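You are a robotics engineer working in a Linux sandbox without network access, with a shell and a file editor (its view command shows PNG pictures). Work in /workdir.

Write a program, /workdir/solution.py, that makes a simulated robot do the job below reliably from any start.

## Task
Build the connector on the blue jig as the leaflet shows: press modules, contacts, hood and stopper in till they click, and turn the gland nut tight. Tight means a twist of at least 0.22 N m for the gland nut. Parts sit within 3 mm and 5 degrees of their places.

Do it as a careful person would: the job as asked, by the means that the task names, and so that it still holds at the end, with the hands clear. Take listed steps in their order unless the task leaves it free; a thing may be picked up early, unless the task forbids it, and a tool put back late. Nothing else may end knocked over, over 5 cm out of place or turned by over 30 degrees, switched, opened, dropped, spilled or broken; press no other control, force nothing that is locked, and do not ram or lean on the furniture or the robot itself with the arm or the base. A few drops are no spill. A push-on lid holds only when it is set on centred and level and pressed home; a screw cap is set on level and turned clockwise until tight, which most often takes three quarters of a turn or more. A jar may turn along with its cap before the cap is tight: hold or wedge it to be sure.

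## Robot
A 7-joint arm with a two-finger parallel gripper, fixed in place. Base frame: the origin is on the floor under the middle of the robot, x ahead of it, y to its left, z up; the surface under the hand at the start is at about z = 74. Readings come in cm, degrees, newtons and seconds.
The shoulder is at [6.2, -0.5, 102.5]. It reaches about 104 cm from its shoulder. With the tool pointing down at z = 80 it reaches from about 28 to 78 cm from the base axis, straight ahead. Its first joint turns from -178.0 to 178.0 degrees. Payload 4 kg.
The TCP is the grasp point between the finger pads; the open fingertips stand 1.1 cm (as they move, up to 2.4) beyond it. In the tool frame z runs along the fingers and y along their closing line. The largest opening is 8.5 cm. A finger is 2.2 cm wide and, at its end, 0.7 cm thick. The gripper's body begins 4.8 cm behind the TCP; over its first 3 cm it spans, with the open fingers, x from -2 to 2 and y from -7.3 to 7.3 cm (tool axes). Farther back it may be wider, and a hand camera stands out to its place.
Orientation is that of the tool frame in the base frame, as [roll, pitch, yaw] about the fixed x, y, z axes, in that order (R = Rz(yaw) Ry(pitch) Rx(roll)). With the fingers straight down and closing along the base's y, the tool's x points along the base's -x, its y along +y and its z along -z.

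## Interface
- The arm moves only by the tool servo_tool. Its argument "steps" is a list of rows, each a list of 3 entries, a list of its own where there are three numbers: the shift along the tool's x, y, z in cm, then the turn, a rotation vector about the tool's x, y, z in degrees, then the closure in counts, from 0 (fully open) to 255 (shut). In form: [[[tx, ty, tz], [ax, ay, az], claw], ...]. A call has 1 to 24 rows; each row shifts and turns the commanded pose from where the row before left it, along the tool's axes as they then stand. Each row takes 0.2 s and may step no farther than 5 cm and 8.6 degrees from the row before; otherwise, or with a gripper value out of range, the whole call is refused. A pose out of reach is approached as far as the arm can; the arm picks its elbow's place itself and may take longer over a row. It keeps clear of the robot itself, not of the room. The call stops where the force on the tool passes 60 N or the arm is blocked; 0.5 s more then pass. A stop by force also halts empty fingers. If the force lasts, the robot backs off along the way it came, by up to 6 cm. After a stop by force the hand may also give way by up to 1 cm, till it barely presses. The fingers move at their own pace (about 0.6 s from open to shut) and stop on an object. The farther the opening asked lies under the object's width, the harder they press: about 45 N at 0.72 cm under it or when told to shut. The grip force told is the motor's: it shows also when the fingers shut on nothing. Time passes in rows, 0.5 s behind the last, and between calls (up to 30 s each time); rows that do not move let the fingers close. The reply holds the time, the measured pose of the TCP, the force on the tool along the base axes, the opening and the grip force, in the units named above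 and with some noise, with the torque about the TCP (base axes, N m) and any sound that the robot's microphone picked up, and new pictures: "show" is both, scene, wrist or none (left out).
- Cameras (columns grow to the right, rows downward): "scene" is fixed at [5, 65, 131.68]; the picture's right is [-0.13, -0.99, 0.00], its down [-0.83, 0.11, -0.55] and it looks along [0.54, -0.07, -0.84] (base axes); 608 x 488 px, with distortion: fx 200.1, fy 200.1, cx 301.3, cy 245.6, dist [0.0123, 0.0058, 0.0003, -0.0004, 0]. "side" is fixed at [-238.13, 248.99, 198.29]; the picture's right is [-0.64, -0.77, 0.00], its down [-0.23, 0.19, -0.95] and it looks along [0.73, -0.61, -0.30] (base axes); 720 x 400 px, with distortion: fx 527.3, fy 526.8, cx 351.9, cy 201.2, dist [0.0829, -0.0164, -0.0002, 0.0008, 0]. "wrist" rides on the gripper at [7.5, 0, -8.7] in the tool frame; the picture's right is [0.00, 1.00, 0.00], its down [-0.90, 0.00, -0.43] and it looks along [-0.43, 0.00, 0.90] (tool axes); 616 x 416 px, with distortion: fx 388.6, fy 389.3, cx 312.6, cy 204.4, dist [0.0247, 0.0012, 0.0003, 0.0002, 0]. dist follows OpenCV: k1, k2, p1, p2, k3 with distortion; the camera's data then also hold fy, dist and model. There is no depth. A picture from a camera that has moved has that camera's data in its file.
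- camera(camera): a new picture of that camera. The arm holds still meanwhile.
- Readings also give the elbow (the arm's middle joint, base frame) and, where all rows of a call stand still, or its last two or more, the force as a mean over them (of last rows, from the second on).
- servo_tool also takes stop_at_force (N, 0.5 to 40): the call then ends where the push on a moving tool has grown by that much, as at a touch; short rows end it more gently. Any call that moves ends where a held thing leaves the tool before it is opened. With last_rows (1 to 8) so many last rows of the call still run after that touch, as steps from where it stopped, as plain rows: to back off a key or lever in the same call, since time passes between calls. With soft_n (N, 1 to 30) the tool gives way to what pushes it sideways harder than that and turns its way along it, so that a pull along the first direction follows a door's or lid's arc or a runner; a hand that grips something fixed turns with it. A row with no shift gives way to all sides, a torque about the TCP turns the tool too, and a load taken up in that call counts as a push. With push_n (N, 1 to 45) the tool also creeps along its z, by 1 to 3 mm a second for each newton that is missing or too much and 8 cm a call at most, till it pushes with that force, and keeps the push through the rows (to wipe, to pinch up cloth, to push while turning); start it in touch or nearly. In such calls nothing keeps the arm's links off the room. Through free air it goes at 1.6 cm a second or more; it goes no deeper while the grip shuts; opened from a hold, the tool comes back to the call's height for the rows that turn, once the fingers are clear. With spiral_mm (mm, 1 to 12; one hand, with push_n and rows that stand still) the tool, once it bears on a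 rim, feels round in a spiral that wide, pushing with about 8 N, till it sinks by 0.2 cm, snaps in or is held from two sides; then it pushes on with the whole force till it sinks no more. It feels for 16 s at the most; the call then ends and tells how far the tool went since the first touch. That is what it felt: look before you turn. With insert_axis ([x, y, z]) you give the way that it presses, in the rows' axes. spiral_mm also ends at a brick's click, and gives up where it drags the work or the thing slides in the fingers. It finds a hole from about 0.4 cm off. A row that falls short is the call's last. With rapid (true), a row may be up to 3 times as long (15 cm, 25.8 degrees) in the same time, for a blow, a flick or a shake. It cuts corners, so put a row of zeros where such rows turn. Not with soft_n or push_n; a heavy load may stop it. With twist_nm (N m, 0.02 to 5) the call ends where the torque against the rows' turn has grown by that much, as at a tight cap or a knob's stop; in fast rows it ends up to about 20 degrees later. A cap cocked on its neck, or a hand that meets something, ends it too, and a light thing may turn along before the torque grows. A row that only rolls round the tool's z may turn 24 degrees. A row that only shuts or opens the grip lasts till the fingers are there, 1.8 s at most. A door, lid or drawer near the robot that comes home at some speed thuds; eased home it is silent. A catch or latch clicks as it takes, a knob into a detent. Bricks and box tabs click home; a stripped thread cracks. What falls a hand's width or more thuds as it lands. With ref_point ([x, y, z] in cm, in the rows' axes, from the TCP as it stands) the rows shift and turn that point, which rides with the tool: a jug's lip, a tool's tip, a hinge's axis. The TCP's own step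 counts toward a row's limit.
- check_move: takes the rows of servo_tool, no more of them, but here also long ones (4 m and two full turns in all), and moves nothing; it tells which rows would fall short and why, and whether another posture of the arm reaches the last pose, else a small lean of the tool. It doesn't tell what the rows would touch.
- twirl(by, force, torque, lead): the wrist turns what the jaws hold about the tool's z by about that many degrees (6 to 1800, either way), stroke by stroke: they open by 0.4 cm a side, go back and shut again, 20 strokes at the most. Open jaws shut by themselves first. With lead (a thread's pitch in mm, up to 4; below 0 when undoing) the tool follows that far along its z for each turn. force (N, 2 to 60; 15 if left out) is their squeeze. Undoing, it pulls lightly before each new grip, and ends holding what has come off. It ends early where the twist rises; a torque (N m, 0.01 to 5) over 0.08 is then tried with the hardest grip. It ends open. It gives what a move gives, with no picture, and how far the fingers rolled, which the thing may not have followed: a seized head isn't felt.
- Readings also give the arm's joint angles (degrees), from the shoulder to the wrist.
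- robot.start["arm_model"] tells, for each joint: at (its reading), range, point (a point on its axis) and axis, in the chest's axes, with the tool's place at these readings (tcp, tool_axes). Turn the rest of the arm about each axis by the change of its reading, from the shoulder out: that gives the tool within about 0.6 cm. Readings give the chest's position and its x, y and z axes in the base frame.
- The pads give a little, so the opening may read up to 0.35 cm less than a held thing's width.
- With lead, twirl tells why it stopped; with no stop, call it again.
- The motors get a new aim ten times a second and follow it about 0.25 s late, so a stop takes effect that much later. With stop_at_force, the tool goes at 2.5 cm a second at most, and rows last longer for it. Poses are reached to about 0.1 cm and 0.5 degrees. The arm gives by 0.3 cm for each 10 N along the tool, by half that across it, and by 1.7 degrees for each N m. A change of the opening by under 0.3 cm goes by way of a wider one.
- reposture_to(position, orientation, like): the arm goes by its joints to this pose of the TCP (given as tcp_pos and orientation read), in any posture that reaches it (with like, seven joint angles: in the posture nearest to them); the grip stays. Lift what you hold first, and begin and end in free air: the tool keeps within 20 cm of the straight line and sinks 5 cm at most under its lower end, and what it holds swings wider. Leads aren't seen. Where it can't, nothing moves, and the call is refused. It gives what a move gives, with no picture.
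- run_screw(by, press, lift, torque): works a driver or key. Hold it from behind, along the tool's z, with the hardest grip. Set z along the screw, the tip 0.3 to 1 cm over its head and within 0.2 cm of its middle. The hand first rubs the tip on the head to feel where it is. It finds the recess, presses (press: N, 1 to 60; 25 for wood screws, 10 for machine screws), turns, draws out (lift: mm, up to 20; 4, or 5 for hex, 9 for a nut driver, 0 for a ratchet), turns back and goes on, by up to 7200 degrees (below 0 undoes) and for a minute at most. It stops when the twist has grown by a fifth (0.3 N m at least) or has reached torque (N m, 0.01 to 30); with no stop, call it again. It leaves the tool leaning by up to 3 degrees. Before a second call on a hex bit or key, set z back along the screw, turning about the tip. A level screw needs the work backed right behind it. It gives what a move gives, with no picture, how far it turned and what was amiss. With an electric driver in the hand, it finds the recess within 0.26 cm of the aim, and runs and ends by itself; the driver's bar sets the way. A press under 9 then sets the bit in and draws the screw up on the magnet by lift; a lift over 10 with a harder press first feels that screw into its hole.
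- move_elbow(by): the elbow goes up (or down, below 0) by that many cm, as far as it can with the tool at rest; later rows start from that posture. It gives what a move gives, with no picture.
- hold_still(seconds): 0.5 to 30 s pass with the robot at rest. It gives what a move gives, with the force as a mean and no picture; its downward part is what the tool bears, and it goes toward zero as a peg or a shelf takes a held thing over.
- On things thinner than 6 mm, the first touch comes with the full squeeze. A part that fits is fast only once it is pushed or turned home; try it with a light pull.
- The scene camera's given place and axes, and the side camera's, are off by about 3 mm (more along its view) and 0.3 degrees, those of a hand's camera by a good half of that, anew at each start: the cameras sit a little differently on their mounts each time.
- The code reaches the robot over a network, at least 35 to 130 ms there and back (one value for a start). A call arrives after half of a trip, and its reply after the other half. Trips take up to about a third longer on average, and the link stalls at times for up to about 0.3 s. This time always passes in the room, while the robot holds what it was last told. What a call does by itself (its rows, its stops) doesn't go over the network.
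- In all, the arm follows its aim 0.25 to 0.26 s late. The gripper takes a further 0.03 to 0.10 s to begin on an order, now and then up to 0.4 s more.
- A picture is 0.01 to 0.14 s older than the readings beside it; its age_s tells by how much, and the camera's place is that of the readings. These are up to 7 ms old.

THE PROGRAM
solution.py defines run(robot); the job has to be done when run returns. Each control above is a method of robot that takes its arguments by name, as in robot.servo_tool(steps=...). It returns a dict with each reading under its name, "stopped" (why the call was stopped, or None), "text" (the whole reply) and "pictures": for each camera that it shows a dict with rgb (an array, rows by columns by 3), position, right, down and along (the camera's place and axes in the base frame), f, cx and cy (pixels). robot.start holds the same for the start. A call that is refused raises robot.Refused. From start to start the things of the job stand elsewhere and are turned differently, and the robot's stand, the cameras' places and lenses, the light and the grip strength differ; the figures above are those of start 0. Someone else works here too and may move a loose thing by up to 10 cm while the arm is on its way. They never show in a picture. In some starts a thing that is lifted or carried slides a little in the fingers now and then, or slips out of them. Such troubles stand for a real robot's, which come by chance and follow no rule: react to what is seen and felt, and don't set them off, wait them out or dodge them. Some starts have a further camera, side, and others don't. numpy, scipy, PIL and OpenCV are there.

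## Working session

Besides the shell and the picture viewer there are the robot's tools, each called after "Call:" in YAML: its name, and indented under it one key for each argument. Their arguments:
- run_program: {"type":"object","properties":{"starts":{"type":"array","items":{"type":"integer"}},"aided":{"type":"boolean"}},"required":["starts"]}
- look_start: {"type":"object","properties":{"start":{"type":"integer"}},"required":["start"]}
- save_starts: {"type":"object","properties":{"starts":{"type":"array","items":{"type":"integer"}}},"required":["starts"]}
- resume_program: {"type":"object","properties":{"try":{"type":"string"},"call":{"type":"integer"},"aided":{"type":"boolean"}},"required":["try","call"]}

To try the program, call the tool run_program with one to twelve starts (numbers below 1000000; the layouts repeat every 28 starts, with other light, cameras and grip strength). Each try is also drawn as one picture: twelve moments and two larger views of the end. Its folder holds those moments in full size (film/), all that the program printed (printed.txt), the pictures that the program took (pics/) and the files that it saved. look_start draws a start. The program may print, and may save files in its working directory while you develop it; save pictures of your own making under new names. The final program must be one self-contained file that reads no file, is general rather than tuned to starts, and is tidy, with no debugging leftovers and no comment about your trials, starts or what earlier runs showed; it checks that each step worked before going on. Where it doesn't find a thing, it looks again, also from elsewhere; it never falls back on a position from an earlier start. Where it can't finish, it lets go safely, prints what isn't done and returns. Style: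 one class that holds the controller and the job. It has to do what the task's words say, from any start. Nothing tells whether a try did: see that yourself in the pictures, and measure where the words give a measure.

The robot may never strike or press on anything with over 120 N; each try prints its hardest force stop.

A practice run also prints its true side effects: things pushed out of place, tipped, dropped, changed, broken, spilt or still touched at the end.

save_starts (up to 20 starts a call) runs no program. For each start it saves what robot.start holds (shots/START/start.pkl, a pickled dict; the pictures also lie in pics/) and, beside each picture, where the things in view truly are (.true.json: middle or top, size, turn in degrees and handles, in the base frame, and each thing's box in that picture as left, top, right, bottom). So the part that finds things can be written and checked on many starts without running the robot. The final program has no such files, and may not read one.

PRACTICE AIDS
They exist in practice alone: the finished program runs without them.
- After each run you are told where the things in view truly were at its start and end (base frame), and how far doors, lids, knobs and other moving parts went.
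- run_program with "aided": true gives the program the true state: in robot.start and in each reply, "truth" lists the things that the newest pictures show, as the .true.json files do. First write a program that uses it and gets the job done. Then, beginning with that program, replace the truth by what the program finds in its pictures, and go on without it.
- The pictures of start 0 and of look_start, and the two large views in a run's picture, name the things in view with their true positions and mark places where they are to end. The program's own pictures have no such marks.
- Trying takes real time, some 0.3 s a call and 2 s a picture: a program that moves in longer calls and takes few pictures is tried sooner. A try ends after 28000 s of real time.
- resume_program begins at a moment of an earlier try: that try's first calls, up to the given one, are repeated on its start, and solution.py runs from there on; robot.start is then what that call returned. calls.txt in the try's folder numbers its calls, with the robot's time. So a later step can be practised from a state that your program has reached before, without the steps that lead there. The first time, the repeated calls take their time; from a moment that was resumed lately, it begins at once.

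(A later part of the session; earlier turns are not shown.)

```bash
cd /workdir && cat src/p3_job.py
```

```text
    def look_at(self, point, far=24, swing=0, slant=0, bearing=0):
        """A picture of a point from about that far. The hand is swung round the upright and slanted toward the
        robot, or toward a bearing beside it."""
        wishes = product((0, 6, 14), range(-120, 121, 30), range(-30, 41, 10))
        for more, yaw, tilt in sorted(wishes, key=lambda w: w[0] / 6 + abs(w[1] - swing) / 50 + abs(w[2] - slant) / 14):
            eye = shift(*point) @ turn(z=self.azimuth(point) + bearing) @ turn(y=-tilt) @ shift(z=far + more)
            pose = eye @ turn(z=yaw) @ turn(y=-20) @ DOWN @ shift(*-self.mount[:3, 3])
            sight = np.linspace(point, eye[:3, 3], 20)[3:]
            by_mast = self.azimuth(carry(pose, -30 * UP)) > max(MAST_AZIMUTH, self.azimuth(point) + 3)
            if (not by_mast and self.solve(pose) is not None and self.clearance([pose], 8.5, load=self.held) > 3
                    and self.gap(self.bodies(set(self.things) - {"leaflet"}), sight).min() > 1):
                self.travel(pose)
                return self.snap()
        raise Trouble("no place to look from")

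    def middle(self, name):
        thing = self.things[name]
        if name in self.astray or name != "leaflet" and not is_upright(thing.pose):
            return carry(thing.pose, UP * top(thing.kind) / 2)
        return carry(thing.pose, UP * thing.kind.spots[0, 2])

    def looks(self, name):
        """Near pictures of a thing where it is taken to be; of a big one from two sides."""
        wishes = [(27, -50, 20), (27, 50, -10)] if is_big(self.things[name].kind) else [(22, 0, 0)]
        return [self.look_at(self.middle(name), *wish) for wish in wishes]

    def look_round(self, point, far):
        return [self.look_at(point, far, *wish) for wish in ((-30, 30, 60), (0, -30, 0), (30, 30, -60))]

    def searches(self, name):
        """Pictures in which to seek a thing, ever farther afield, with the place and the radius to seek it in."""
        if name in self.things:
            point = self.middle(name)
            if name not in self.astray:
                yield self.looks(name), point, 14
            yield self.look_round(point, 32), point, 15
        yield self.sweep(), None, 120
        depth, half = self.table_size / 2
        for point in carry(self.table, grid((-depth / 2, depth / 2), np.linspace(10 - half, half - 10, 5), 0)):
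            if self.gap(self.bodies(set(self.things) - {"leaflet"}), point) > 3:
                yield [self.look_at(point, 34)], point, 18

    def locate(self, name):
        """Finds a thing afresh, and returns near pictures of it."""
        if not self.held:
            self.open_to(8.5, move=False)
        fallen = name in self.astray
        for views, point, radius in self.searches(name):
            if not self.find(views, name, point, radius, fallen):
                continue
            if fallen or point is None or np.linalg.norm(self.middle(name) - point) > 3:
                views = self.look_round(self.middle(name), 23 + 4 * is_big(self.things[name].kind)) if fallen \
                    else self.looks(name)
                if not self.find(views, name, self.middle(name), 4, fallen):
                    continue
            for other in {"housing", "hood"} & set(self.things) - {name}:
                if apart(self.things[other].pose, self.things[name].pose) < 16:
                    self.find(views, other, self.middle(other), 4)
            self.astray.discard(name)
            self.note_room()
            return views
        if sort_of(name) in FITTINGS:
            self.astray.add(name)
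        raise Trouble(f"the {name} is not to be found")

    def take_stock(self):
        """Finds the things on the table and sets the camera's place on the hand right."""
        views = self.sweep()
        if not self.find(views, "leaflet") and not self.find(self.sweep(), "leaflet"):
            raise Trouble("the leaflet is not to be found")
        if not self.find(views, "jig"):
            self.locate("jig")
        self.find_parts(views)
        self.calibrate()
        for name in set(self.things) - {"jig"}:
            thing = self.things[name]
            near = self.showing(views, thing.kind, thing.pose)
            thing.pose = self.refine(near, name, thing.pose, self.bodies([name]))[0]
        return self.read_leaflet(views)

    def find_parts(self, views):
        """Seeks the parts, and the wooden stands where the parts that belong on them are."""
        for stand, names in (("rest", ("hood", "housing", "gasket")), ("block", COLOURS)):
            places = [self.middle(name) for name in names if self.find(views, name)]
            if places:
                self.find(views, stand, np.median(places, axis=0), 14)
        for name in ("nut", "grommet", "stopper"):
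            self.find(views, name)

    def calibrate(self):
        """Fits the jig and the camera's place on the hand together, in pictures from all round."""
        for _ in range(3):
            wishes = (27, -90, 0), (21, 0, 30), (20, 0, -20), (27, 90, 0)
            views = [self.look_at(self.middle("jig"), *wish) for wish in wishes]
            jig, mount = self.things["jig"], self.mount
            result = self.fit(views, [(jig.kind, jig.pose)], (1, 1, 0.04, 0, 0, 5), self.bodies(["jig"]),
                              (18, 12, 8, 5, 3, 2, 2), mount_spread=(0.3, 0.3, 0.4, 0.3, 0.3, 0.3))
            if result.match > 0.7:
                jig.pose = result.motion @ jig.pose
                self.table_z = self.table[2, 3] = jig.pose[2, 3]
                return
            self.mount = mount
            self.locate("jig")
        raise Trouble("the jig cannot be measured")

    def read_leaflet(self, views):
        """The order of the modules in the leaflet's fourth picture, from the jig's -x end."""
        sheet = self.things["leaflet"].pose
        patch = grid((-0.2, 0, 0.2), (-0.25, 0, 0.25), 0)
        spots = np.c_[MODULE_SPOTS, np.zeros(4)][:, None] + patch
        for attempt in range(3):
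            best = 0, ()
            for view, offset in product(views, grid(np.arange(-0.4, 0.5, 0.2), np.arange(-0.8, 0.9, 0.2), 0)):
                pixels = self.project(view, carry(sheet, spots + offset))
                share = {colour: self.lookup(self.shade(view, "grey" if colour == "white" else colour), pixels).mean(1)
                         for colour in COLOURS}
                for order in permutations(COLOURS):
                    best = max(best, (np.prod([share[colour][k] for k, colour in enumerate(order)]), order))
            if best[0] > 0.3:
                return best[1]
            views = [self.look_at(carry(sheet, spots[1, 4]), 28, 30 * attempt, 40)]
        raise Trouble("the leaflet cannot be read")

    def contacts(self):
        return [name for name in self.things if sort_of(name) == "contact"]

    def find_contacts(self):
        """Notes down the contacts that stand in the block's holes; if it sees none, it looks from nearer."""
        for name in self.contacts():
            del self.things[name]
        views = self.locate("block")
        kind, line = KINDS["contact"], (np.arange(4) - 1.5) * CONTACT_PITCH
        block = self.things["block"].pose
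        for _ in range(2):
            for k, hole in enumerate(grid(line, line, kind.levels[0])):
                pose, others = block @ shift(*hole), self.bodies()
                result = self.fit(views, [(kind, pose)], (0.3, 0.3, 0, 0, 0, 0), others)
                pose = result.motion @ pose
                if result.match > 0.5 and result.share > 0.25 and self.colour_share(views, kind, pose, others) > 0.4:
                    self.things[f"contact {k}"] = SimpleNamespace(kind=kind, pose=pose)
            if self.contacts():
                return
            views = [self.look_at(point, 22) for point in carry(block, grid((-5, 5), (-5, 5), BLOCK_TOP))]

    # ---------------------------------------------------------------- taking parts up

    def grasps(self, name, askew, tight):
        """Ways to take a part, the handiest first, each with the fingertips' pose on it and the tool's roll."""
        fitting, part = FITTINGS[sort_of(name)], self.things[name].pose
        holds = fitting.side_holds + fitting.spare_holds * tight if askew else fitting.holds
        leans, grasps = range(-171, 181, 9) if askew else LEANS, []
        for rank, hold in enumerate(holds):
            for yaw, lean in product(hold.yaws, [lean for lean in leans if abs(lean) <= hold.lean]):
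                sine = np.sin(np.radians(lean))
                place = shift(*hold.at, hold.low + 1.1 * abs(sine))
                across = shift(z=hold.width / 2) @ turn(z=yaw) @ turn(x=90)
                tips = across @ place if hold.by_ends else place @ turn(z=yaw)
                stubby = hold is HOOD_NECK or part[2, 2] < -0.87  # the tips go past its axis, to get enough of it
                tips = tips @ shift(x=0.7 * sine * stubby) @ turn(y=-lean)
                for roll in hold.rolls:
                    axes = part @ tips @ turn(x=roll)
                    slant = np.degrees(np.arccos(np.clip(axes[2, 2], -1, 1)))
                    if slant < MOST_SLANT and abs(axes[2, 1]) < 0.5:
                        swing = wrap(heading(axes[:3, 1]) - 90 - self.azimuth(part[:3, 3]))
                        cost = (2 * rank + 4 * self.misses.count((name, hold)) + max(abs(lean) * (not tight), slant) / 8
                                + abs(roll) / 2.5 + abs(swing) / 200 + 3 * abs(axes[2, 1]) * (slant > 30))
                        grasps.append(SimpleNamespace(
                            name=name, kind=self.things[name].kind, cost=cost, hold=hold, yaw=yaw, lean=lean, roll=roll,
                            slant=slant, tips=tips, opening=hold.width + (0.7 if tight else 1.4), askew=askew,
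                            tight=tight, awkward=tight or abs(lean) > MOST_SLANT, lost=False))
        return sorted(grasps, key=lambda grasp: grasp.cost)

    def reach_for(self, grasp):
        """Works a grasp out for a part where it is. Returns the hand's way to it, or None if there is no room."""
        part, width, itself = self.things[grasp.name].pose, grasp.hold.width, [grasp.name]
        back = DOWN @ shift(z=-fingertip(width))
        goal = part @ grasp.tips @ turn(x=grasp.roll) @ back
        deeper = 0.0
        if grasp.askew:
            deeper = min(0.6, self.clearance([shift(z=0.5) @ goal], width, itself, margin=-9) - 0.57)
            if deeper + 1.1 * abs(goal[2, 0]) < 0.22:
                return None
        tips = inverse(part) @ shift(z=-deeper) @ part @ grasp.tips
        grasp.hand, grasp.approach = tips @ back, tips @ turn(x=grasp.roll) @ back
        grasp.grip, goal = inverse(grasp.hand), part @ grasp.approach
        grasp.way = -goal[:3, 2] if grasp.askew else UP
        poses = [shift(*far * grasp.way) @ goal for far in (0, 1, 2, LIFT)] + [shift(z=LIFT) @ goal]
        room = self.clearance(poses, grasp.opening, itself, margin=0.0 if grasp.tight else 0.6)
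        if room < (-0.06 if grasp.tight else 0.04 if grasp.askew else 0.13):
            return None
        return poses if all(self.solve(poses[k]) is not None for k in (0, -1)) else None

    def plan(self, name, seat):
        """Chooses how to hold a part where it is; if it can be, so that it can also be set on its seat."""
        best, settings = None, {}
        for askew, tight in ((False, False), (True, False), (True, True))[not is_upright(self.things[name].pose):]:
            for grasp in self.grasps(name, askew, tight):
                if best and grasp.cost >= best.cost - 0.3:
                    break
                poses = self.reach_for(grasp)
                if not poses:
                    continue
                room = self.clearance(poses, grasp.opening, [name, "block", "rest"])
                grasp.cost += (8 if tight else 2) * max(0, 1 - room)
                key = grasp.hold, grasp.lean, grasp.yaw * bool(grasp.kind.period)
                if seat and key not in settings:
                    settings[key] = self.plan_setting(grasp, seat)
                if seat and settings[key]:
                    grasp.cost += settings[key].cost
                elif seat and not tight:  # it will be put down: stood up, but a contact only laid another way
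                    grasp.cost += 12 + (sort_of(name) == "contact") * (grasp.slant - abs(grasp.lean)) / 8
                best = grasp if not best or grasp.cost < best.cost else best
            if best:
                return best
        raise Trouble(f"no way to hold the {name}")

    def plan_setting(self, load, seat):
        """The best turn for a held part on its seat, and how far short of the seat the fingers have to stop."""
        fitting = FITTINGS[sort_of(load.name)]
        options = []
        for yaw in () if load.awkward else fitting.yaws:
            across = sort_of(load.name) == "contact" and yaw not in SIDES
            yaw -= 0 if load.kind.period else load.yaw
            pose = self.things["jig"].pose @ shift(*seat) @ turn(z=yaw) @ load.hand
            roll = wrap(heading(pose[:3, 1]) + 90 - self.azimuth(pose[:3, 3]))
            backdrop = carry(inverse(self.table), pose[:3, 3] - 1.1 * (seat[2] + 7) * pose[:3, 0])
            dark = load.kind.colour == "black" and np.any(np.abs(backdrop[:2]) > self.table_size / 2)
            options.append((abs(roll) / 200 + 0.5 * dark + 2.5 * across, yaw, pose))
        best, others = None, set(self.things) - {"jig"}

        def is_clear(pose, z):
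            return self.clearance([shift(z=z) @ pose], load.hold.width + 0.7, others) > 0.04

        for cost, yaw, pose in sorted(options, key=lambda option: option[0]):
            above = shift(z=fitting.mouth + 3) @ pose
            if (best and cost >= best.cost) or not is_clear(pose, fitting.stands):
                continue
            room = self.clearance([pose, above], load.hold.width + 1, [load.name, "jig"])
            if room > 0.5 and self.solve(pose) is not None and self.solve(above) is not None:
                short = next((z for z in np.arange(-0.7, fitting.stands, 0.1) if is_clear(pose, z)), fitting.stands)
                cost += max(0, short - 1.2) + max(0, 2.5 - room)
                if not best or cost < best.cost:
                    best = SimpleNamespace(cost=cost, yaw=yaw, short=short)
        return best

    def track(self, name, views, spread=0.4):
        """Fits a thing to new pictures where it is taken to be, or close by. Returns whether it is there."""
        thing, others = self.things[name], self.bodies([name])
        leans = 1.5 if 0.87 < thing.pose[2, 2] < 0.9995 else 0
        spin = 3 if thing.kind.period or not is_upright(thing.pose) else 0

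        def fitted(start):
            result = self.fit(views, [(thing.kind, start)], (spread, spread, 0.1 * leans, leans, leans, spin), others,
                              (14, 9, 5, 3, 2), frame=shift(*start[:3, 3]))
            return result.match, result.motion @ start
< truncated lines 256-406 >
...an2(load.grip[0, 2], -load.grip[2, 2]))
        tilts = () if load.tight else (90, -90, 0) if sort_of(load.name) == "contact" else (0, 90, -90)
        hands = [turn(y=tilt - lean) @ DOWN for tilt in tilts if abs(lean - tilt) < MOST_SLANT + 5]
        places = grid(*(np.arange(3 - half, half - 3, 2) for half in self.table_size / 2), 0)
        for attitude in hands + [load.attitude]:
            options = []
            for hand in (turn(z=yaw) @ attitude for yaw in range(0, 360, 15)):
                foot = places[:, None] + carry(hand @ load.grip, skin(load.kind)[::3]) * (1, 1, 0) + 0.7 * UP
                room = np.minimum(self.gap(self.bodies(), carry(self.table, foot), 7.0).min(1),
                                  (self.table_size / 2 - np.abs(foot[..., :2])).min((1, 2)) - 1)
                for place, spare in zip(places[room > 2], room[room > 2]):
                    pose = self.table @ shift(*place) @ hand
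                    roll = wrap(heading(pose[:3, 1]) + 90 - self.azimuth(pose[:3, 3]))
                    options.append((apart(pose, self.tool) - 6 * spare + abs(roll) / 15, pose))
            for _, pose in sorted(options, key=lambda option: option[0])[:1000:2]:
                axis = (pose @ load.grip)[:3, 2]
                bearing = heading(-axis) if abs(axis[2]) < 0.7 else heading(pose[:3, 1]) + 90
                again = shift(*pose[:3, 3] + 2.5 * UP) @ turn(z=bearing) @ turn(y=-45 * (axis[2] < 0.7)) @ DOWN
                poses = [shift(z=-self.height(pose)) @ pose, again]
                above = [shift(z=LIFT) @ pose for pose in poses]
                if all(self.solve(pose) is not None for pose in poses + above) and self.clearance(above, opening) > 2:
                    return poses[0]
        raise Trouble(f"no place to put the {load.name} down")

    def put_down(self):
        """Sets the held part on a free place on the table."""
        name, goal = self.held.name, self.free_place()
        self.travel(shift(z=LIFT) @ goal)
        self.check_hold()
        goal = shift(z=-self.height(goal)) @ goal
        self.sink(goal, (1.2,), slack=0.5)
        self.lower(goal, -0.6, 3, 0.2)
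        self.let_go()
        self.line(self.tool @ shift(z=-top(self.things[name].kind) - 0.5), 1.0)
        self.astray.add(name)

    def insert(self, seat):
        """Sets the held part in, as far as the fingers can follow it, and lets go of it."""
        load, fitting = self.held, FITTINGS[sort_of(self.held.name)]
        setting = self.bring(seat)
        goal = self.seated(seat, setting.yaw)
        unslid = self.things["jig"].pose @ shift(*seat) @ load.hand
        force = 16 if fitting.clicks and not load.askew else 8
        self.sink(goal, (fitting.mouth + 1.1, fitting.mouth + 0.45), load.grip[:3, 3])
        self.clicked = False
        stuck = felt_round = False
        for _ in range(6):
            self.check_grip()
            left = self.over(goal)
            if self.clicked or left < fitting.stands + 0.2 or stuck and felt_round:
                break
            if stuck:
                self.send([self.tool] * 8, push_n=force, insert_axis=(-self.tool[2, :3]).tolist(), spiral_mm=4)
                stuck, felt_round = False, True
            else:
                self.lower(unslid, setting.short + 0.15, force, 0.22)
                stuck = left - self.over(goal) < 0.12
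        dragged = (self.tool - goal)[:2, 3]
        if not self.clicked and self.over(goal) > fitting.stands + 0.3:
            raise Trouble(f"the {load.name} does not go in")
        if np.linalg.norm(dragged) > 0.45:
            self.things["jig"].pose = shift(*dragged) @ self.things["jig"].pose
        self.let_go()
        self.astray.add(load.name)

    def hand_over(self, point, opening, roll=0):
        """The upright tool's pose with its fingertips at a point; roll is counted from the arm's own direction."""
        return shift(*point) @ turn(z=self.azimuth(point) + roll) @ DOWN @ shift(z=-fingertip(opening))

    def press(self, name, seat, force):
        """Presses a part down with the shut fingers. Returns how far it is still over its seat."""
        part = self.things[name]
        crown = carry(self.things["jig"].pose, np.add(seat, (0, 0, top(part.kind))))
        goal = self.hand_over(crown, 0, heading(self.tool[:3, 1]) + 90 - self.azimuth(crown))
        start = max(part.pose[2, 3] + top(part.kind) - crown[2], 0) + 0.9
        self.lift(start + 0.3 - self.over(goal))
        self.open_to(0)
        self.sink(goal, (start,), slack=0.15)
        self.lower(goal, -1.2, force, 0.2)
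        left = self.over(goal)
        part.pose = self.things["jig"].pose @ shift(*seat) @ shift(z=left)
        self.lift(2)
        return left

    def lies_on(self, name, seat, view):
        """Whether a picture from above shows a part in its place, or so little over it that it stands by itself."""
        self.track("jig", [view], 0.3)
        kind, stands, others = self.things[name].kind, FITTINGS[sort_of(name)].stands, self.bodies([name])
        for height in np.arange(0, stands, 1.0):
            pose = self.things["jig"].pose @ shift(*seat) @ shift(z=height)
            result = self.fit([view], [(kind, pose)], (0.1, 0.1, 0.3, 1, 1, 0.5), others, (4, 3, 2))
            if (result.match > 0.6 and np.all(np.abs(result.change) < (0.25, 0.25, 0.8, 2.8, 2.8, 2))
                    and self.colour_share([view], kind, result.motion @ pose, others) > 0.45):
                self.things[name].pose = result.motion @ pose
                return True
        return False

    def tighten(self, seat):
        """Turns the nut clockwise, stroke by stroke, till it has twice stood up to the twist asked for."""
        hold = FITTINGS["nut"].holds[0]
        point = carry(self.things["jig"].pose, np.add(seat, (0, 0, hold.low)))
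        for first, count in ((96, 24), (130, 12), (-34, 12)):
            stroke = [self.hand_over(point, hold.width, first - 8 * k) for k in range(count + 1)]
            if self.clearance(stroke, hold.width + 1.2, ["jig", "nut"]) > 1:
                break
        else:
            raise Trouble("no room to turn the nut")
        if self.tool[2, 2] > -0.995 or apart(self.tool, stroke[0]) > 2:
            self.lift(LIFT)
            self.travel(shift(z=LIFT) @ stroke[0])
        for _ in range(300 // count):
            self.open_to(hold.width + 1.2, move=False)
            self.roll_to(stroke[0])
            self.open_to(0)
            if abs(self.reading["grip_width"] - hold.width) > 0.4:
                raise Trouble("the fingers did not shut on the nut")
            resists = self.send([self.tool @ turn(z=8 * k) for k in range(1, count + 1)], push_n=8,
                                twist_nm=0.4 * NUT_TWIST)
            self.open_to(hold.width + 1.2)
            self.mind_elbow()
            if resists and self.twist(stroke[0], hold) and self.twist(stroke[0], hold):
                self.lift(LIFT)
                return
        raise Trouble("the nut does not get tight")

    def roll_to(self, pose):
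        """Rolls the open hand about its own axis, the way that keeps the wrist in its range, and comes to a pose."""
        rolls = [wrap(heading(tool[:3, 1]) + 90 - self.azimuth(pose[:3, 3])) for tool in (self.tool, pose)]
        turns = np.linspace(rolls[0] - rolls[1], 0, int(abs(rolls[0] - rolls[1]) / 22) + 2)
        self.line(pose @ turn(z=-turns[0]))
        if self.send([self.tool @ turn(z=turns[0] - angle) for angle in turns[1:]]):
            raise Trouble("stopped while turning back: " + self.reading["stopped"])
        self.sink(pose, (), slack=0.1)

    def twist(self, pose, hold):
        """Takes a fresh grip on the nut and turns it slowly. Returns whether the twist rose to what is asked."""
        self.roll_to(pose)
        self.open_to(0)
        stopped = self.send([self.tool @ turn(z=2 * k) for k in range(1, 25)], push_n=8, twist_nm=NUT_TWIST)
        self.open_to(hold.width + 1.2)
        return bool(stopped) and "torque" in stopped

    def make_fast(self, name, seat):
        """Brings a part that stands in its place home, and checks that it is."""
        if name == "nut":
            self.tighten(seat)
            seat = np.subtract(seat, (0, 0, NUT_TRAVEL))
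            home = abs(self.press(name, seat, 6)) < 0.4
        elif name == "grommet":
            home = abs(self.press(name, seat, 10)) < 0.25
        elif not FITTINGS[sort_of(name)].clicks:
            self.lift(4)
            self.open_to(8.5, move=False)
            self.lift(3)
            home = self.lies_on(name, seat, self.snap())
        elif self.clicked:
            self.lift(top(self.things[name].kind) + 0.5)
            home = True
        else:
            for force in (22, 35):
                level = abs(self.press(name, seat, force)) < 0.4
                home = level and self.clicked
                if home:
                    break
            if level and not home and self.fitted[-1][0] == "gasket":
                self.astray.discard(name)
                self.turn_housing(name)
                return
        if not home:
            raise Trouble(f"the {name} is not home")
        self.astray.discard(name)
        del self.things[name]
        self.fitted.append((name, seat))
        self.note_assembly()

    def note_assembly(self):
        kind = KINDS["jig"]
        for name, seat in self.fitted:
            kind = joined(kind, KINDS[sort_of(name)], seat)
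        self.kinds["jig"] = self.things["jig"].kind = kind

    # ---------------------------------------------------------------- the job

    def steps(self, order):
        """The leaflet's steps as parts and their seats in the jig's frame."""
        cells = [(k - 1.5) * CELL_PITCH for k in range(4)]
        return [("housing", (0, 0, JIG_TOP)), ("gasket", (0, 0, 3.8)),
                *((colour, (x, 0, 2.0)) for colour, x in zip(order, cells)),
                *(("contact", (x, y, 4.4)) for x in cells for y in (-HOLE_Y, HOLE_Y)),
                ("hood", (0, 0, 4.5)), ("grommet", (0, 0, 10.95)), ("nut", (0, 0, 12.1)), ("stopper", (0, 0, 12.55))]

    def turn_housing(self, module):
        """The cells are keyed, and the housing looks the same from both sides. A first module that goes all the way
        in without a click shows it to be the wrong way round: the parts come off, to be fitted anew."""
        self.turns += 1
        if self.turns > 2:
            raise Trouble(f"the {module} module does not click")
        print("The first module does not click: turning the housing round.")
        self.keep_trying(self.set_aside, module)
        for _ in range(2):
            name, seat = self.fitted.pop()
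            self.note_assembly()
            pose = self.things["jig"].pose @ shift(*seat) @ turn(z=180)
            self.things[name] = SimpleNamespace(kind=KINDS[name], pose=pose)
            if name == "gasket":
                self.keep_trying(self.set_aside, name)

    def set_aside(self, name):
        if not self.held:
            self.pick(name)
        self.put_down()

    def next_contact(self):
        """The contact to fit next: one that has fallen, else the nearest."""
        fallen = [name for name in self.astray if sort_of(name) == "contact"]
        if not fallen and not self.contacts():
            self.find_contacts()
        names = fallen or sorted(self.contacts(), key=lambda name: apart(self.things[name].pose, self.tool))
        if not names:
            self.astray.add("contact")
        return names[0] if names else "contact"

    def has_landed(self, name, seat):
        """Whether a part that was last seen near its seat stands in its place."""
        point = carry(self.things["jig"].pose, np.add(seat, (0, 0, top(KINDS[sort_of(name)]))))
        if not (self.second_look or name == "nut") or name not in self.astray & set(self.things):
            return False
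        self.second_look = False
        if np.linalg.norm((self.middle(name) - point)[:2]) > 4:
            return False
        self.open_to(8.5, move=False)
        view = self.look_at(point, 22, 0, 30)
        if not self.track("jig", [view], 0.3):
            self.locate("jig")
        if not self.lies_on(name, seat, view):
            return False
        point = carry(self.things["jig"].pose, np.add(seat, (0, 0, top(KINDS[sort_of(name)]))))
        self.travel(self.hand_over(point + 5 * UP, 8.5))
        return True

    def do_step(self, sort, seat):
        """Takes a part, sets it on its seat and makes it fast. One that lies awkwardly is first put down elsewhere."""
        name = self.held.name if self.held else self.next_contact() if sort == "contact" else sort
        if not self.has_landed(name, seat):
            for _ in range(3):
                if not self.held:
                    self.pick(name, seat)
                if self.plan_setting(self.held, seat):
                    break
                self.put_down()
            else:
                raise Trouble(f"no way to set the {name}")
            self.insert(seat)
        self.make_fast(name, seat)

    def keep_trying(self, action, *arguments):
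        for attempt in range(1, 9):
            try:
                return action(*arguments)
            except (Trouble, self.robot.Refused) as trouble:
                print(f"Trouble: {trouble}")
                self.back_off(put_down=attempt % 2 == 0)
        raise Defeat(f"the {arguments[0]} could not be fitted")

    def back_off(self, put_down):
        """Draws the hand up after a mishap, and notes a part that has left it."""
        if self.held and not self.holds():
            name = self.held.name
            self.let_go()
            self.things[name].pose[2, 3] = self.table_z + self.floor(name, self.things[name].pose[:3, 3])
            self.astray.add(name)
        elif not self.held and self.claw == 255 and self.reading["grip_width"] > 0.3:
            self.open_to(min(self.reading["grip_width"] + 1, 8.5))
        self.line(shift(z=np.clip(14 - self.height(self.tool), 0, 5)) @ self.tool, 1.0)
        if self.held and put_down:
            try:
                self.put_down()
            except (Trouble, self.robot.Refused):
                self.back_off(put_down=False)

    def build(self):
        """Does the whole job, and ends with the hand empty and clear."""
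        steps = self.steps(COLOURS)
        try:
            steps = self.steps(self.take_stock())
            while len(self.fitted) < len(steps):
                self.keep_trying(self.do_step, *steps[len(self.fitted)])
            print("The connector is built.")
        except (Trouble, Defeat, self.robot.Refused) as trouble:
            print(f"Giving up: {trouble}. Not fitted:", ", ".join(name for name, _ in steps[len(self.fitted):]))
        self.back_off(put_down=True)
        if self.held:
            self.lower(self.tool, -self.height(self.tool), 3, 0.3)
            self.let_go()
        self.line(self.raised(self.tool, 10), 1.5)
```

```bash
cd /workdir && sed -n 250,412p src/p3_job.py
```

```text
        spin = 3 if thing.kind.period or not is_upright(thing.pose) else 0

        def fitted(start):
            result = self.fit(views, [(thing.kind, start)], (spread, spread, 0.1 * leans, leans, leans, spin), others,
                              (14, 9, 5, 3, 2), frame=shift(*start[:3, 3]))
            return result.match, result.motion @ start

        match, pose = fitted(thing.pose)
        if match < 0.62:
            offsets = np.r_[ring(0.8, 0), ring(1.6, 0)[:8 * is_big(thing.kind)]]
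            beside = max((fitted(shift(*offset) @ thing.pose) for offset in offsets), key=lambda fit: fit[0])
            match, pose = beside if beside[0] > match + 0.08 else (match, pose)
        if match < 0.5 or match < 0.72 and self.colour_share(views, thing.kind, pose, others) < 0.45:
            return False
        thing.pose = pose
        return True

    def hover(self, name, seat):
        """Brings the open hand over a part and measures it there. Returns the grasp and its depth."""
        for _ in range(3):
            load = self.plan(name, seat)
            part = self.things[name].pose
            goal = part @ load.approach
            width = load.hold.width
            tips = carry(goal, grid((-1.1, 1.1), (-width / 2, width / 2), fingertip(width)))
            depth = np.max(carry(part, skin(load.kind)) @ load.way) - np.min(tips @ load.way)
            self.open_to(load.opening, move=False)
            far = depth + 2.5 + 2 * is_big(load.kind)
            self.travel(self.raised(shift(*far * load.way) @ goal, 0))
            if self.track(name, [self.snap()]):
                return load, depth
            if load.askew:
                self.astray.add(name)
            elif sort_of(name) == "contact":
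                self.find_contacts()
                break
            self.locate(name)
        raise Trouble(f"the {name} is not where it was")

    def pick(self, name, seat=None):
        """Takes a part up."""
        if name not in self.things or name in self.astray or name in ("housing", "hood"):
            self.locate(name)
        load, depth = self.hover(name, seat)
        goal = self.things[name].pose @ load.approach
        self.misses.append((name, load.hold))
        self.sink(goal, (depth + 0.6,), slack=0.2, way=load.way)
        if self.lower(goal, 0.1, 6, 0.35, load.way) and self.over(goal, load.way) > 0.3:
            raise Trouble(f"the fingers touched something beside the {name}")
        self.sink(goal, (), slack=0.12, way=load.way)
        miss = inverse(self.tool) @ goal
        self.open_to(0)
        if abs(self.reading["grip_width"] - load.hold.width) > 0.4:
            raise Trouble(f"the fingers did not shut on the {name}")
        self.misses.pop()
        load.grip = load.taken = shift(miss[0, 3], 0, miss[2, 3]) @ turn(y=turn_of(miss)[1]) @ inverse(load.hand)
        del self.things[name]
        load.attitude = shift(*-self.tool[:3, 3]) @ self.tool
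        self.held, self.clicked, self.second_look = load, False, True
        self.lift(LIFT)
        self.check_grip()

    def holds(self):
        gone = self.held.lost or "left the tool" in str(self.reading["stopped"])
        return self.reading["grip_width"] > 0.7 * self.held.hold.width - 0.2 and not gone

    def check_grip(self):
        if not self.holds():
            raise Trouble(f"the {self.held.name} has left the fingers")

    def check_hold(self):
        """Takes a picture and measures how the part lies in the fingers, where it may have slid down and swung."""
        self.check_grip()
        load, view = self.held, self.snap()
        frame, best = self.tool @ shift(z=1.5), (0.0, None)
        loose = load.askew and load.hold.width < 2 or load.hold is HOOD_NECK
        leaning = abs(load.lean) > 32
        for drop, swing in SLIDES:
            if abs(swing) > 20 * drop + 24 * leaning:
                continue
            spread = ((0.08, 0.05, 0.15, 2, 2, 2) if loose else (0.2, 0.05, 0.3, 0, 4, 0) if swing or leaning
                      else (0.05, 0.05, 0.3, 0, 1, 0))
            pose = shift(z=-drop) @ frame @ turn(y=swing) @ inverse(frame) @ self.tool @ load.taken
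            result = self.fit([view], [(load.kind, pose)], spread, [], in_hand=True, frame=frame)
            doubt = bool(drop or swing) * (0.11 + 0.02 * drop + abs(swing) / 500 + 2 / max(result.count, 1))
            best = max(best, (result.match - doubt, result.motion @ pose), key=lambda fit: fit[0])
            if best[0] > 0.8:
                break
        load.grip = inverse(self.tool) @ best[1] if best[0] > 0.5 else load.taken
        if np.linalg.norm(turn_of(load.grip @ inverse(load.taken))) > 14:
            load.taken, load.awkward = load.grip, True
        load.lost = load.hold.width < 0.3 and best[0] < 0.3  # the opening does not tell so thin a hold from none
        self.check_grip()
        return view

    # ---------------------------------------------------------------- setting parts in

    def measure_assembly(self, view, hover):
        """Measures the assembly past the part in the hand, from where that hides it least."""
        jig = self.things["jig"]

        def shown(pose):
            trial = SimpleNamespace(**{**vars(view), "tool": pose})
            points, _, outward, _ = self.contour(trial, jig.kind, jig.pose)
            return self.in_sight(trial, points + 0.06 * outward, self.bodies(), view.free).sum()

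        if not is_big(self.held.kind) and self.track("jig", [view], 0.3):
            return True
        poses = [shift(*hover[:3, 1] * side + (0, 0, up)) @ hover
                 for side, up in ((8, 1), (-8, 1), (11, 6), (-11, 6), (7, 12), (-7, 12))]
        poses = [pose for pose in poses if self.solve(pose) is not None
                 and self.clearance([pose], self.reading["grip_width"], load=self.held) > 1.5]
        for pose in sorted(poses, key=lambda pose: apart(pose, hover) - shown(pose) / 3)[:2]:
            self.travel(pose)
            if self.track("jig", [self.snap()], 0.3):
                return True
        return False

    def bring(self, seat):
        """Carries the held part over its seat and measures both. Returns the plan for setting it."""
        load, fitting = self.held, FITTINGS[sort_of(self.held.name)]
        for _ in range(3):
            setting = self.plan_setting(load, seat)
            if not setting:
                raise Trouble(f"no way to set the {load.name}")
            height = max(fitting.mouth, top(self.kinds["jig"]) - seat[2]) + 2.5
            hover = shift(z=height) @ self.seated(seat, setting.yaw)
            self.travel(hover)
            view = self.check_hold()
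            if not load.awkward and not self.measure_assembly(view, hover):
                before = self.things["jig"].pose
                self.locate("jig")
                if np.abs(self.things["jig"].pose - before).max() > 0.3:
                    continue
            if apart(self.tool, hover) > 2:
                self.travel(hover)
                self.check_hold()
            if load.awkward:
                raise Trouble(f"the {load.name} has swung in the fingers")
            return setting
        raise Trouble("the assembly cannot be measured")

    def seated(self, seat, yaw):
        """The tool's pose when the held part is on its seat."""
        return self.things["jig"].pose @ shift(*seat) @ turn(z=yaw) @ inverse(self.held.grip)

    def let_go(self):
        load = self.held
        self.open_to(load.hold.width + 0.7)
        self.things[load.name] = SimpleNamespace(kind=load.kind, pose=self.tool @ load.grip)
        self.held = None

    def free_place(self):
        """A pose in which to set the held part on the table, so that it is easy to take up again:
        upright if it can stand so, else on its side, else as it lay."""
        load, opening = self.held, self.held.hold.width + 1.4
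        lean = np.degrees(np.arctan2(load.grip[0, 2], -load.grip[2, 2]))
        tilts = () if load.tight else (90, -90, 0) if sort_of(load.name) == "contact" else (0, 90, -90)
        hands = [turn(y=tilt - lean) @ DOWN for tilt in tilts if abs(lean - tilt) < MOST_SLANT + 5]
        places = grid(*(np.arange(3 - half, half - 3, 2) for half in self.table_size / 2), 0)
        for attitude in hands + [load.attitude]:
            options = []
            for hand in (turn(z=yaw) @ attitude for yaw in range(0, 360, 15)):
```

```bash
cd /workdir && sed -n 300,345p src/p0_head.py; cat build.sh; cat dev.py dev_a.py dev_id.py dev_p.py dev_d.py; cat tr.sh; cat t43.py; ls runs | tail -30
```

```text
    return name.split()[0]


def fingertip(opening):
    """How far the fingertips stand beyond the TCP."""
    return np.sqrt(5.715 ** 2 - (opening / 2 - 0.6) ** 2) - 3.32


inverse = np.linalg.inv
UP = np.array([0, 0, 1.0])
DOWN = np.diag([1.0, -1, -1, 1])
CAMERA = shift(7.5, 0, -8.7) @ turn(y=-25.46) @ turn(z=90)
MAST_AZIMUTH = 84.0  # farther left, a raised arm meets the robot's own mast


class Trouble(Exception):
    """A step did not work out."""


class Defeat(Exception):
    """A step did not work out, try as the robot might."""


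class ConnectorBuilder:
    """The controller and the job."""

    def __init__(self, robot):
        self.robot = robot
        self.arm = robot.start["arm_model"]
        self.chest = shift(*robot.start["chest position"])
        self.chest[:3, :3] = np.array(robot.start["chest axes"]).T
        self.shoulder = carry(self.chest, np.array(self.arm["point"][0]))
        self.mount = CAMERA
        self.balance = np.ones(3)
        self.table_z = 74.0
        self.table = None
        self.room = []
        self.things = {}
        self.kinds = dict(KINDS)
        self.fitted = []  # the parts that are home, with their seats
        self.astray = set()  # parts that may have fallen
        self.misses = []  # holds that did not work
        self.second_look = False  # whether the part last taken up may yet be taken to stand in its place
        self.turns = 0  # how often the housing was turned round
        self.held = None
        self.claw = 0
#!/bin/bash
# build.sh [dev tail file]
cd /workdir; cat src/p0_head.py src/p1_see.py src/p2_move.py $(ls src/p3_job.py 2>/dev/null) > lib.py; cat lib.py $1 > solution.py


import pickle,time,os,traceback
np.set_printoptions(legacy="1.25",suppress=True)
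TN={'connector jig':'jig','connector housing':'housing','housing gasket':'gasket','rubber grommet':'grommet','orange module':'orange','white module':'white','blue module':'blue','green module':'green','connector hood':'hood','gland nut':'nut','gland stopper':'stopper','connector leaflet':'leaflet','connector parts block':'block','connector shell rest':'rest','power contact':'contact'}
class Wrap:
    def __init__(s,robot,d): s.r=robot; s.n=0; s.start=robot.start; s.Refused=robot.Refused; s.d=d; s.truth=[]
    def __getattr__(s,k):
        f=getattr(s.r,k)
        def g(**a):
            s.n+=1; r=f(**a)
            if 'truth' in r and r['truth']: s.truth=r['truth']
            if k!='camera':
                o={x:(np.round(y,2).tolist() if x=='insert_axis' else y) for x,y in a.items() if x not in('steps','like','position','orientation')}
                s.d.note(f"  #{s.n} {k[:5]} {len(a.get('steps',[]))} {o or ''} p{r['tcp_pos']} f{r['force']} tq{r['wrist_torque'][2]} w{r['grip_width']} j3 {r['joint angles'][2]} j7 {r['joint angles'][6]} {(r['stopped'] or '').replace('the force on the tool changed by as much as was asked','TOUCH').split('; the commanded')[0]} {r.get('heard') or ''} {r.get('the tool went since the first touch','')}")
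            return r
        return g
class Dev(ConnectorBuilder):
    def __init__(s,robot,ck=None):
        s.log=[]; s.out=open('trace.txt','w'); s.tag=''; w=Wrap(robot,s)
        if ck:
            s.__dict__.update(ck['state']); s.robot=w; w.n=ck['n']; s.take(robot.start)
        else: super().__init__(w)
    def note(s,t): s.out.write(t+'\n'); s.out.flush()
    def state(s): return {k:v for k,v in s.__dict__.items() if k not in('robot','log','out','reading','check_hold')}
    def check(s,label):
        s.note(f'== CK {label} call {s.robot.n} t={s.reading["time"]} cpu={time.process_time():.0f}')
    def view_of(s,picture):
        import sys
        f=sys._getframe(2); tag=s.tag+' '+f.f_code.co_name+'<'+f.f_back.f_code.co_name
        s.log.append(dict(pic=picture,tool=s.tool,reading={k:v for k,v in s.reading.items() if k not in('pictures','truth')},tag=tag,state=pickle.dumps(plain(s.state())),truth=s.robot.truth))
        s.note(f' pic {len(s.log)-1} {tag}')
        return super().view_of(picture)
    def err(s,name,pose,kind):
        c=carry(pose,np.array([0,0,top(KINDS[sort_of(name)])/2])); T=[t for t in s.robot.truth if TN.get(t['name'])==sort_of(name)]
        if not T or name=='leaflet': return str(c.round(2))
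        t=min(T,key=lambda t:np.linalg.norm(c-t['centre'])); return f"{c.round(2)} err {(c-t['centre']).round(2)} yaw {wrap(heading(pose[:3,0])-t['yaw'],kind.period or 1e-9):.1f} tilt {np.degrees(np.arccos(min(1,pose[2,2]))):.1f}/{t['tilt']}"
    def fit(s,*a,**k):
        r=super().fit(*a,**k); s.last=f'm{r.match:.2f} s{r.share:.2f} {r.change.round(2)}'; return r
    def find(s,views,name,*a,**k):
        r=super().find(views,name,*a,**k); t=s.things.get(name)
        s.note(f" find {name} {r} "+(f"{t.score:.2f} {s.err(name,t.pose,t.kind)}" if r else '')); return r
    def track(s,name,*a,**k):
        r=super().track(name,*a,**k); t=s.things[name]; s.note(f" track {name} {r} {s.last} {s.err(name,t.pose,t.kind)}"); return r
    def check_hold(s,*a,**k):
        v=super().check_hold(*a,**k); h=s.held; d=inverse(h.taken)@h.grip; s.note(f" hold {s.last} moved {(h.grip-h.taken)[:3,3].round(2)} {turn_of(h.grip@inverse(h.taken))[1]:.1f} {s.err(h.name,s.tool@h.grip,h.kind)}"); return v
    def plan(s,*a,**k):
        t=time.process_time(); p=super().plan(*a,**k); s.note(f" plan {p.name} {p.hold[:2]} yaw {p.yaw} lean {p.lean} roll {p.roll} tight {p.tight:d} slant {np.degrees(np.arccos(-(s.things[p.name].pose@p.approach)[2,2]-1e-9)):.0f} cost {p.cost:.2f} cpu {time.process_time()-t:.0f}"); return p
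    def put_down(s):
        n=s.held.name; super().put_down(); t=s.things[n]; s.note(f" put down {n} {s.err(n,t.pose,t.kind)}")
    def calibrate(s):
        super().calibrate(); s.note(f" calib {s.last} mount {s.mount[:3,3].round(2)} {turn_of(inverse(CAMERA)@s.mount).round(2)} z {s.table_z:.2f} {s.err('jig',s.things['jig'].pose,KINDS['jig'])}")
    def insert(s,*a,**k):
        n=s.held.name; super().insert(*a,**k); s.note(f" inserted left {s.things[n].pose[2,3]-s.table_z-a[0][2]:.2f} clicked {s.clicked}")
    def lies_on(s,name,*a):
        r=super().lies_on(name,*a); t=s.things[name]; s.note(f" lies_on {r} {s.last} {s.err(name,t.pose,t.kind)}"); return r
    def back_off(s,put_down):
        import sys; s.note(f" TROUBLE {sys.exc_info()[1]}"); super().back_off(put_down)
    def do_step(s,sort,seat):
        s.tag=sort; s.check(sort); super().do_step(sort,seat)
    def press(s,*a,**k):
        r=super().press(*a,**k); s.note(f' pressed left {r:.2f} clicked {s.clicked}'); return r
    def save(s): pickle.dump(dict(log=s.log,truth=[],start={k:v for k,v in s.robot.start.items() if k!='pictures'}),open('log.pkl','wb'))
def plain(x):
    if isinstance(x,tuple) and hasattr(x,'_fields'): return {'__nt':type(x).__name__,'v':[plain(y) for y in x]}
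    if isinstance(x,SimpleNamespace): return {'__ns':plain(vars(x))}
    if isinstance(x,dict): return {k:plain(v) for k,v in x.items()}
    if isinstance(x,(list,tuple)): return type(x)(plain(y) for y in x)
    return x
def unplain(x):
    if isinstance(x,dict):
        if '__nt' in x: return globals()[x['__nt']](*[unplain(y) for y in x['v']])
        if '__ns' in x: return SimpleNamespace(**unplain(x['__ns']))
        return {k:unplain(v) for k,v in x.items()}
    if isinstance(x,(list,tuple)): return type(x)(unplain(y) for y in x)
    return x
def run(robot):
    d=Dev(robot)
    try:
        d.build(); d.check('end'); d.tag='end'; d.looks('jig')
    except Exception:
        traceback.print_exc(limit=-3)
    finally: d.save()
STARTS={(45.5, 14.9, -6.6, 91.8, 1.8, 73.4, 127.7): 3, (69.8, 22.9, -4.6, 88.0, 1.9, 69.1, 105.2): 23, (40.1, 18.8, -5.0, 93.8, 1.6, 67.4, 134.5): 8, (93.3, 22.7, -1.3, 85.7, 0.5, 71.5, 85.3): 5, (49.4, 29.0, -6.1, 80.0, 3.1, 71.1, 124.2): 17, (93.9, 24.4, -7.6, 86.5, 3.3, 69.3, 78.0): 26, (-34.7, 24.8, -64.3, 90.2, 22.6, 79.3, 148.2): 27, (4.0, 19.3, -34.1, 95.3, 11.5, 68.9, 139.2): 21, (46.6, 15.2, -0.6, 87.5, 0.1, 77.3, 132.7): 9, (-25.0, 26.8, -53.2, 89.7, 22.0, 74.5, 148.8): 2, (81.7, 25.5, -1.5, 84.8, 0.7, 69.7, 96.7): 11, (-16.0, 21.1, -48.6, 98.7, 17.0, 67.8, 142.8): 25, (-31.6, 25.9, -71.1, 83.2, 24.4, 88.0, 141.5): 13, (-33.3, 23.3, -65.3, 83.9, 21.1, 86.2, 148.4): 6, (-46.8, 40.2, -93.1, 85.7, 40.3, 95.3, 137.2): 14, (-8.3, 14.9, -44.7, 87.9, 10.5, 81.6, 143.0): 19, (-27.0, 21.9, -61.6, 83.3, 19.2, 86.0, 145.9): 29, (-36.3, 24.6, -63.9, 90.2, 22.4, 79.2, 150.2): 24, (19.0, 21.2, -20.3, 74.1, 7.2, 85.9, 141.5): 7, (17.9, 26.7, -22.3, 67.6, 9.8, 87.5, 141.5): 0, (128.4, -50.5, 75.2, 93.7, 49.1, 99.0, 129.3): 22, (2.4, 15.8, -32.6, 85.0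, 8.5, 81.7, 144.7): 20, (22.0, 27.0, -16.3, 75.4, 7.5, 78.6, 142.0): 10, (85.2, 22.5, -3.1, 88.8, 1.3, 68.7, 91.4): 18, (-20.9, 23.3, -63.7, 83.8, 20.8, 85.7, 137.6): 15, (2.3, 15.6, -32.1, 84.6, 8.3, 82.2, 145.4): 12, (45.4, 14.6, -2.9, 82.7, 0.7, 82.7, 131.7): 16, (35.9, 15.2, -8.0, 82.4, 2.1, 82.5, 136.0): 4, (80.6, 19.1, 0.3, 89.9, -0.1, 70.9, 99.7): 1, (91.4, 8.6, -1.0, 89.4, 0.1, 82.0, 87.6): 28}
def start_no(robot): return min(STARTS.items(),key=lambda kv:np.abs(np.subtract(kv[0],robot.start['joint angles'])).sum())[1]
CAP=1000
PLAN={5:([0,14],{}),
 6:([0,14],{}),
 17:([0,14],{}),
 10:([0,14,15,17],{'stopper':[('invert',0,40,0)]}),
 15:([0,14,15,17],{'stopper':[('invert',0,40,0)]}),
 9:([0,14,15,16],{'nut':[('invert',0,50,0)]}),
}
class Drop(Dev):
    def steps(s,order):
        S=super().steps(order); return [S[k] for k in s.subset]
    def drop(s,mode,seat):
        s.note(f' INJECT {mode}')
        if mode[0]=='hover':
            st=s.plan_setting(s.held,seat); s.travel(s.things['jig'].pose@shift(*mode[1:])@inverse(s.things['jig'].pose)@s.seated(seat,st.yaw))
        if mode[0]=='seat':
            st=s.plan_setting(s.held,seat); h=max(FITTINGS[sort_of(s.held.name)].mouth,top(s.kinds['jig'])-seat[2])+2.5
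            s.travel(s.things['jig'].pose@shift(*mode[1:],h)@inverse(s.things['jig'].pose)@s.seated(seat,st.yaw))
        if mode[0]=='invert': s.invert=1
        if mode[0] in('tilt','invert'):
            base=s.free_place()
            for yaw in (0,45,-45,90,-90,135,-135,180):
                p=base@turn(z=yaw)@turn(*mode[1:]); p=shift(z=0.8-s.height(p))@p
                if s.solve(p) is not None and s.clearance([shift(z=3)@p],s.held.hold.width+3,load=s.held)>2.5: break
            else: s.note(' no tilt pose'); p=shift(z=6)@base
            s.travel(p)
        if mode[0]=='foot':
            Lf=s.things['leaflet'].pose; n=unit(np.cross(Lf[:3,0],UP)); ok=False
            for dx in (0,-5,5,-10,10,-14,14):
              for sl in (45,38,52):
                for yaw in (mode[2]+20,-mode[2]-20,mode[2]+45,-mode[2]-45):
                    p=shift(*(Lf[:3,3]+dx*Lf[:3,0]+3.2*n))@turn(z=heading(-n)+yaw)@turn(y=-sl)@DOWN; p=shift(z=1.0-s.height(p))@p
                    if not ok and s.solve(p) is not None and s.clearance([p],s.held.hold.width+2.5,load=s.held)>0.2: ok=True; goal=p
            if ok: s.travel(shift(z=3)@goal); s.line(goal)
            else: s.note(' no foot pose')
        s.open_to(min(8.5,s.held.hold.width+2.5)); s.send([s.tool]*3); s.reading['grip_width']=0.0
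        raise Trouble('injected drop')
    def grasps(s,name,askew,tight):
        G=super().grasps(name,askew,tight)
        return [g for g in G if abs(g.lean)>=126] if askew and getattr(s,'invert',0) else G
    def put_down(s):
        if getattr(s,'invert',0):
            s.invert=0; s.note(' INJECT invert'); h=s.held; f=shift(z=top(h.kind))@turn(x=180); h.grip=h.grip@f; h.taken=h.taken@f; h.lean=45
            s.check_hold=lambda:None; super().put_down(); del s.check_hold
        else: super().put_down()
    def press(s,name,*a):
        r=super().press(name,*a)
        if name in ('hood','stopper') and abs(r)<0.4 and len(s.subset)<18: s.clicked=True
        return r
    def do_step(s,*a):
        if s.reading['time']>CAP: raise Defeat('time cap')
        super().do_step(*a)
    def bring(s,seat):
        q=s.inject.get(sort_of(s.held.name),[])
        if q:
            m=q.pop(0)
            if m: s.drop(m,seat)
        return super().bring(seat)
def run(robot):
    d=Drop(robot); d.subset,d.inject=PLAN[start_no(robot)]; print(d.subset,d.inject)
    try:
        d.build(); d.check('end'); d.tag='end'; d.looks('jig')
    except Exception:
        traceback.print_exc(limit=-3)
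    finally: d.save()
#!/bin/bash
# tr.sh run_start pattern [n]
grep -v '^  #' runs/$1/trace.txt | grep -v ' pic ' | sed -n "/$2/,\$p" | cut -c1-${4:-165} | head -${3:-40}
from show import *
L=load('runs/035_start61'); i=[k for k,l in enumerate(L) if 'hood' in l['tag']]
b,v=at(L,i[3]); P=b.things['hood'].pose; az=b.azimuth(P[:3,3])
print('az',az,'r',np.linalg.norm((P[:3,3]-b.shoulder)[:2]),'axis',(turn(z=-az)@P)[:3,2].round(2),'long',(turn(z=-az)@P)[:3,0].round(2))
_, pts, _ = b.forward(b.arm["at"]); stretch=np.linalg.norm(pts[3]-pts[1])+np.linalg.norm(pts[5]-pts[3]); wl=np.linalg.norm(pts[5]-carry(b.chest,np.array(b.arm['tcp']))); print(stretch,wl)
R=[]
for askew in (False,True):
  for g in b.grasps('hood',askew,False):
    w=g.hold.width; goal=P@g.tips@turn(x=g.roll)@DOWN@shift(z=-fingertip(w))
    span=np.linalg.norm(carry(goal,-UP*wl)-pts[1])
    if span<stretch:
        R.append((askew,g.hold[:2],g.yaw,g.lean,g.roll,round(g.slant),round(stretch-span,1),b.solve(goal) is not None,round(b.clearance([goal],g.opening,['hood']),2),bool(b.reach_for(g))))
for r in R[:40]: print(r)
mont([draw(*at(L,k),1.2) for k in (i[0],i[1])],'tmp/a.png',2,1,['',''])
034_start56
034_start57
034_start58
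034_start59
034_start60
034_start64
034_start68
034_start70
034_start72
034_start73
034_start76
034_start79
035_start61
035_start62
035_start66
035_start69
035_start71
035_start74
035_start75
035_start77
035_start80
035_start81
035_start82
035_start83
036_start10
036_start15
036_start17
036_start5
036_start6
036_start9
```

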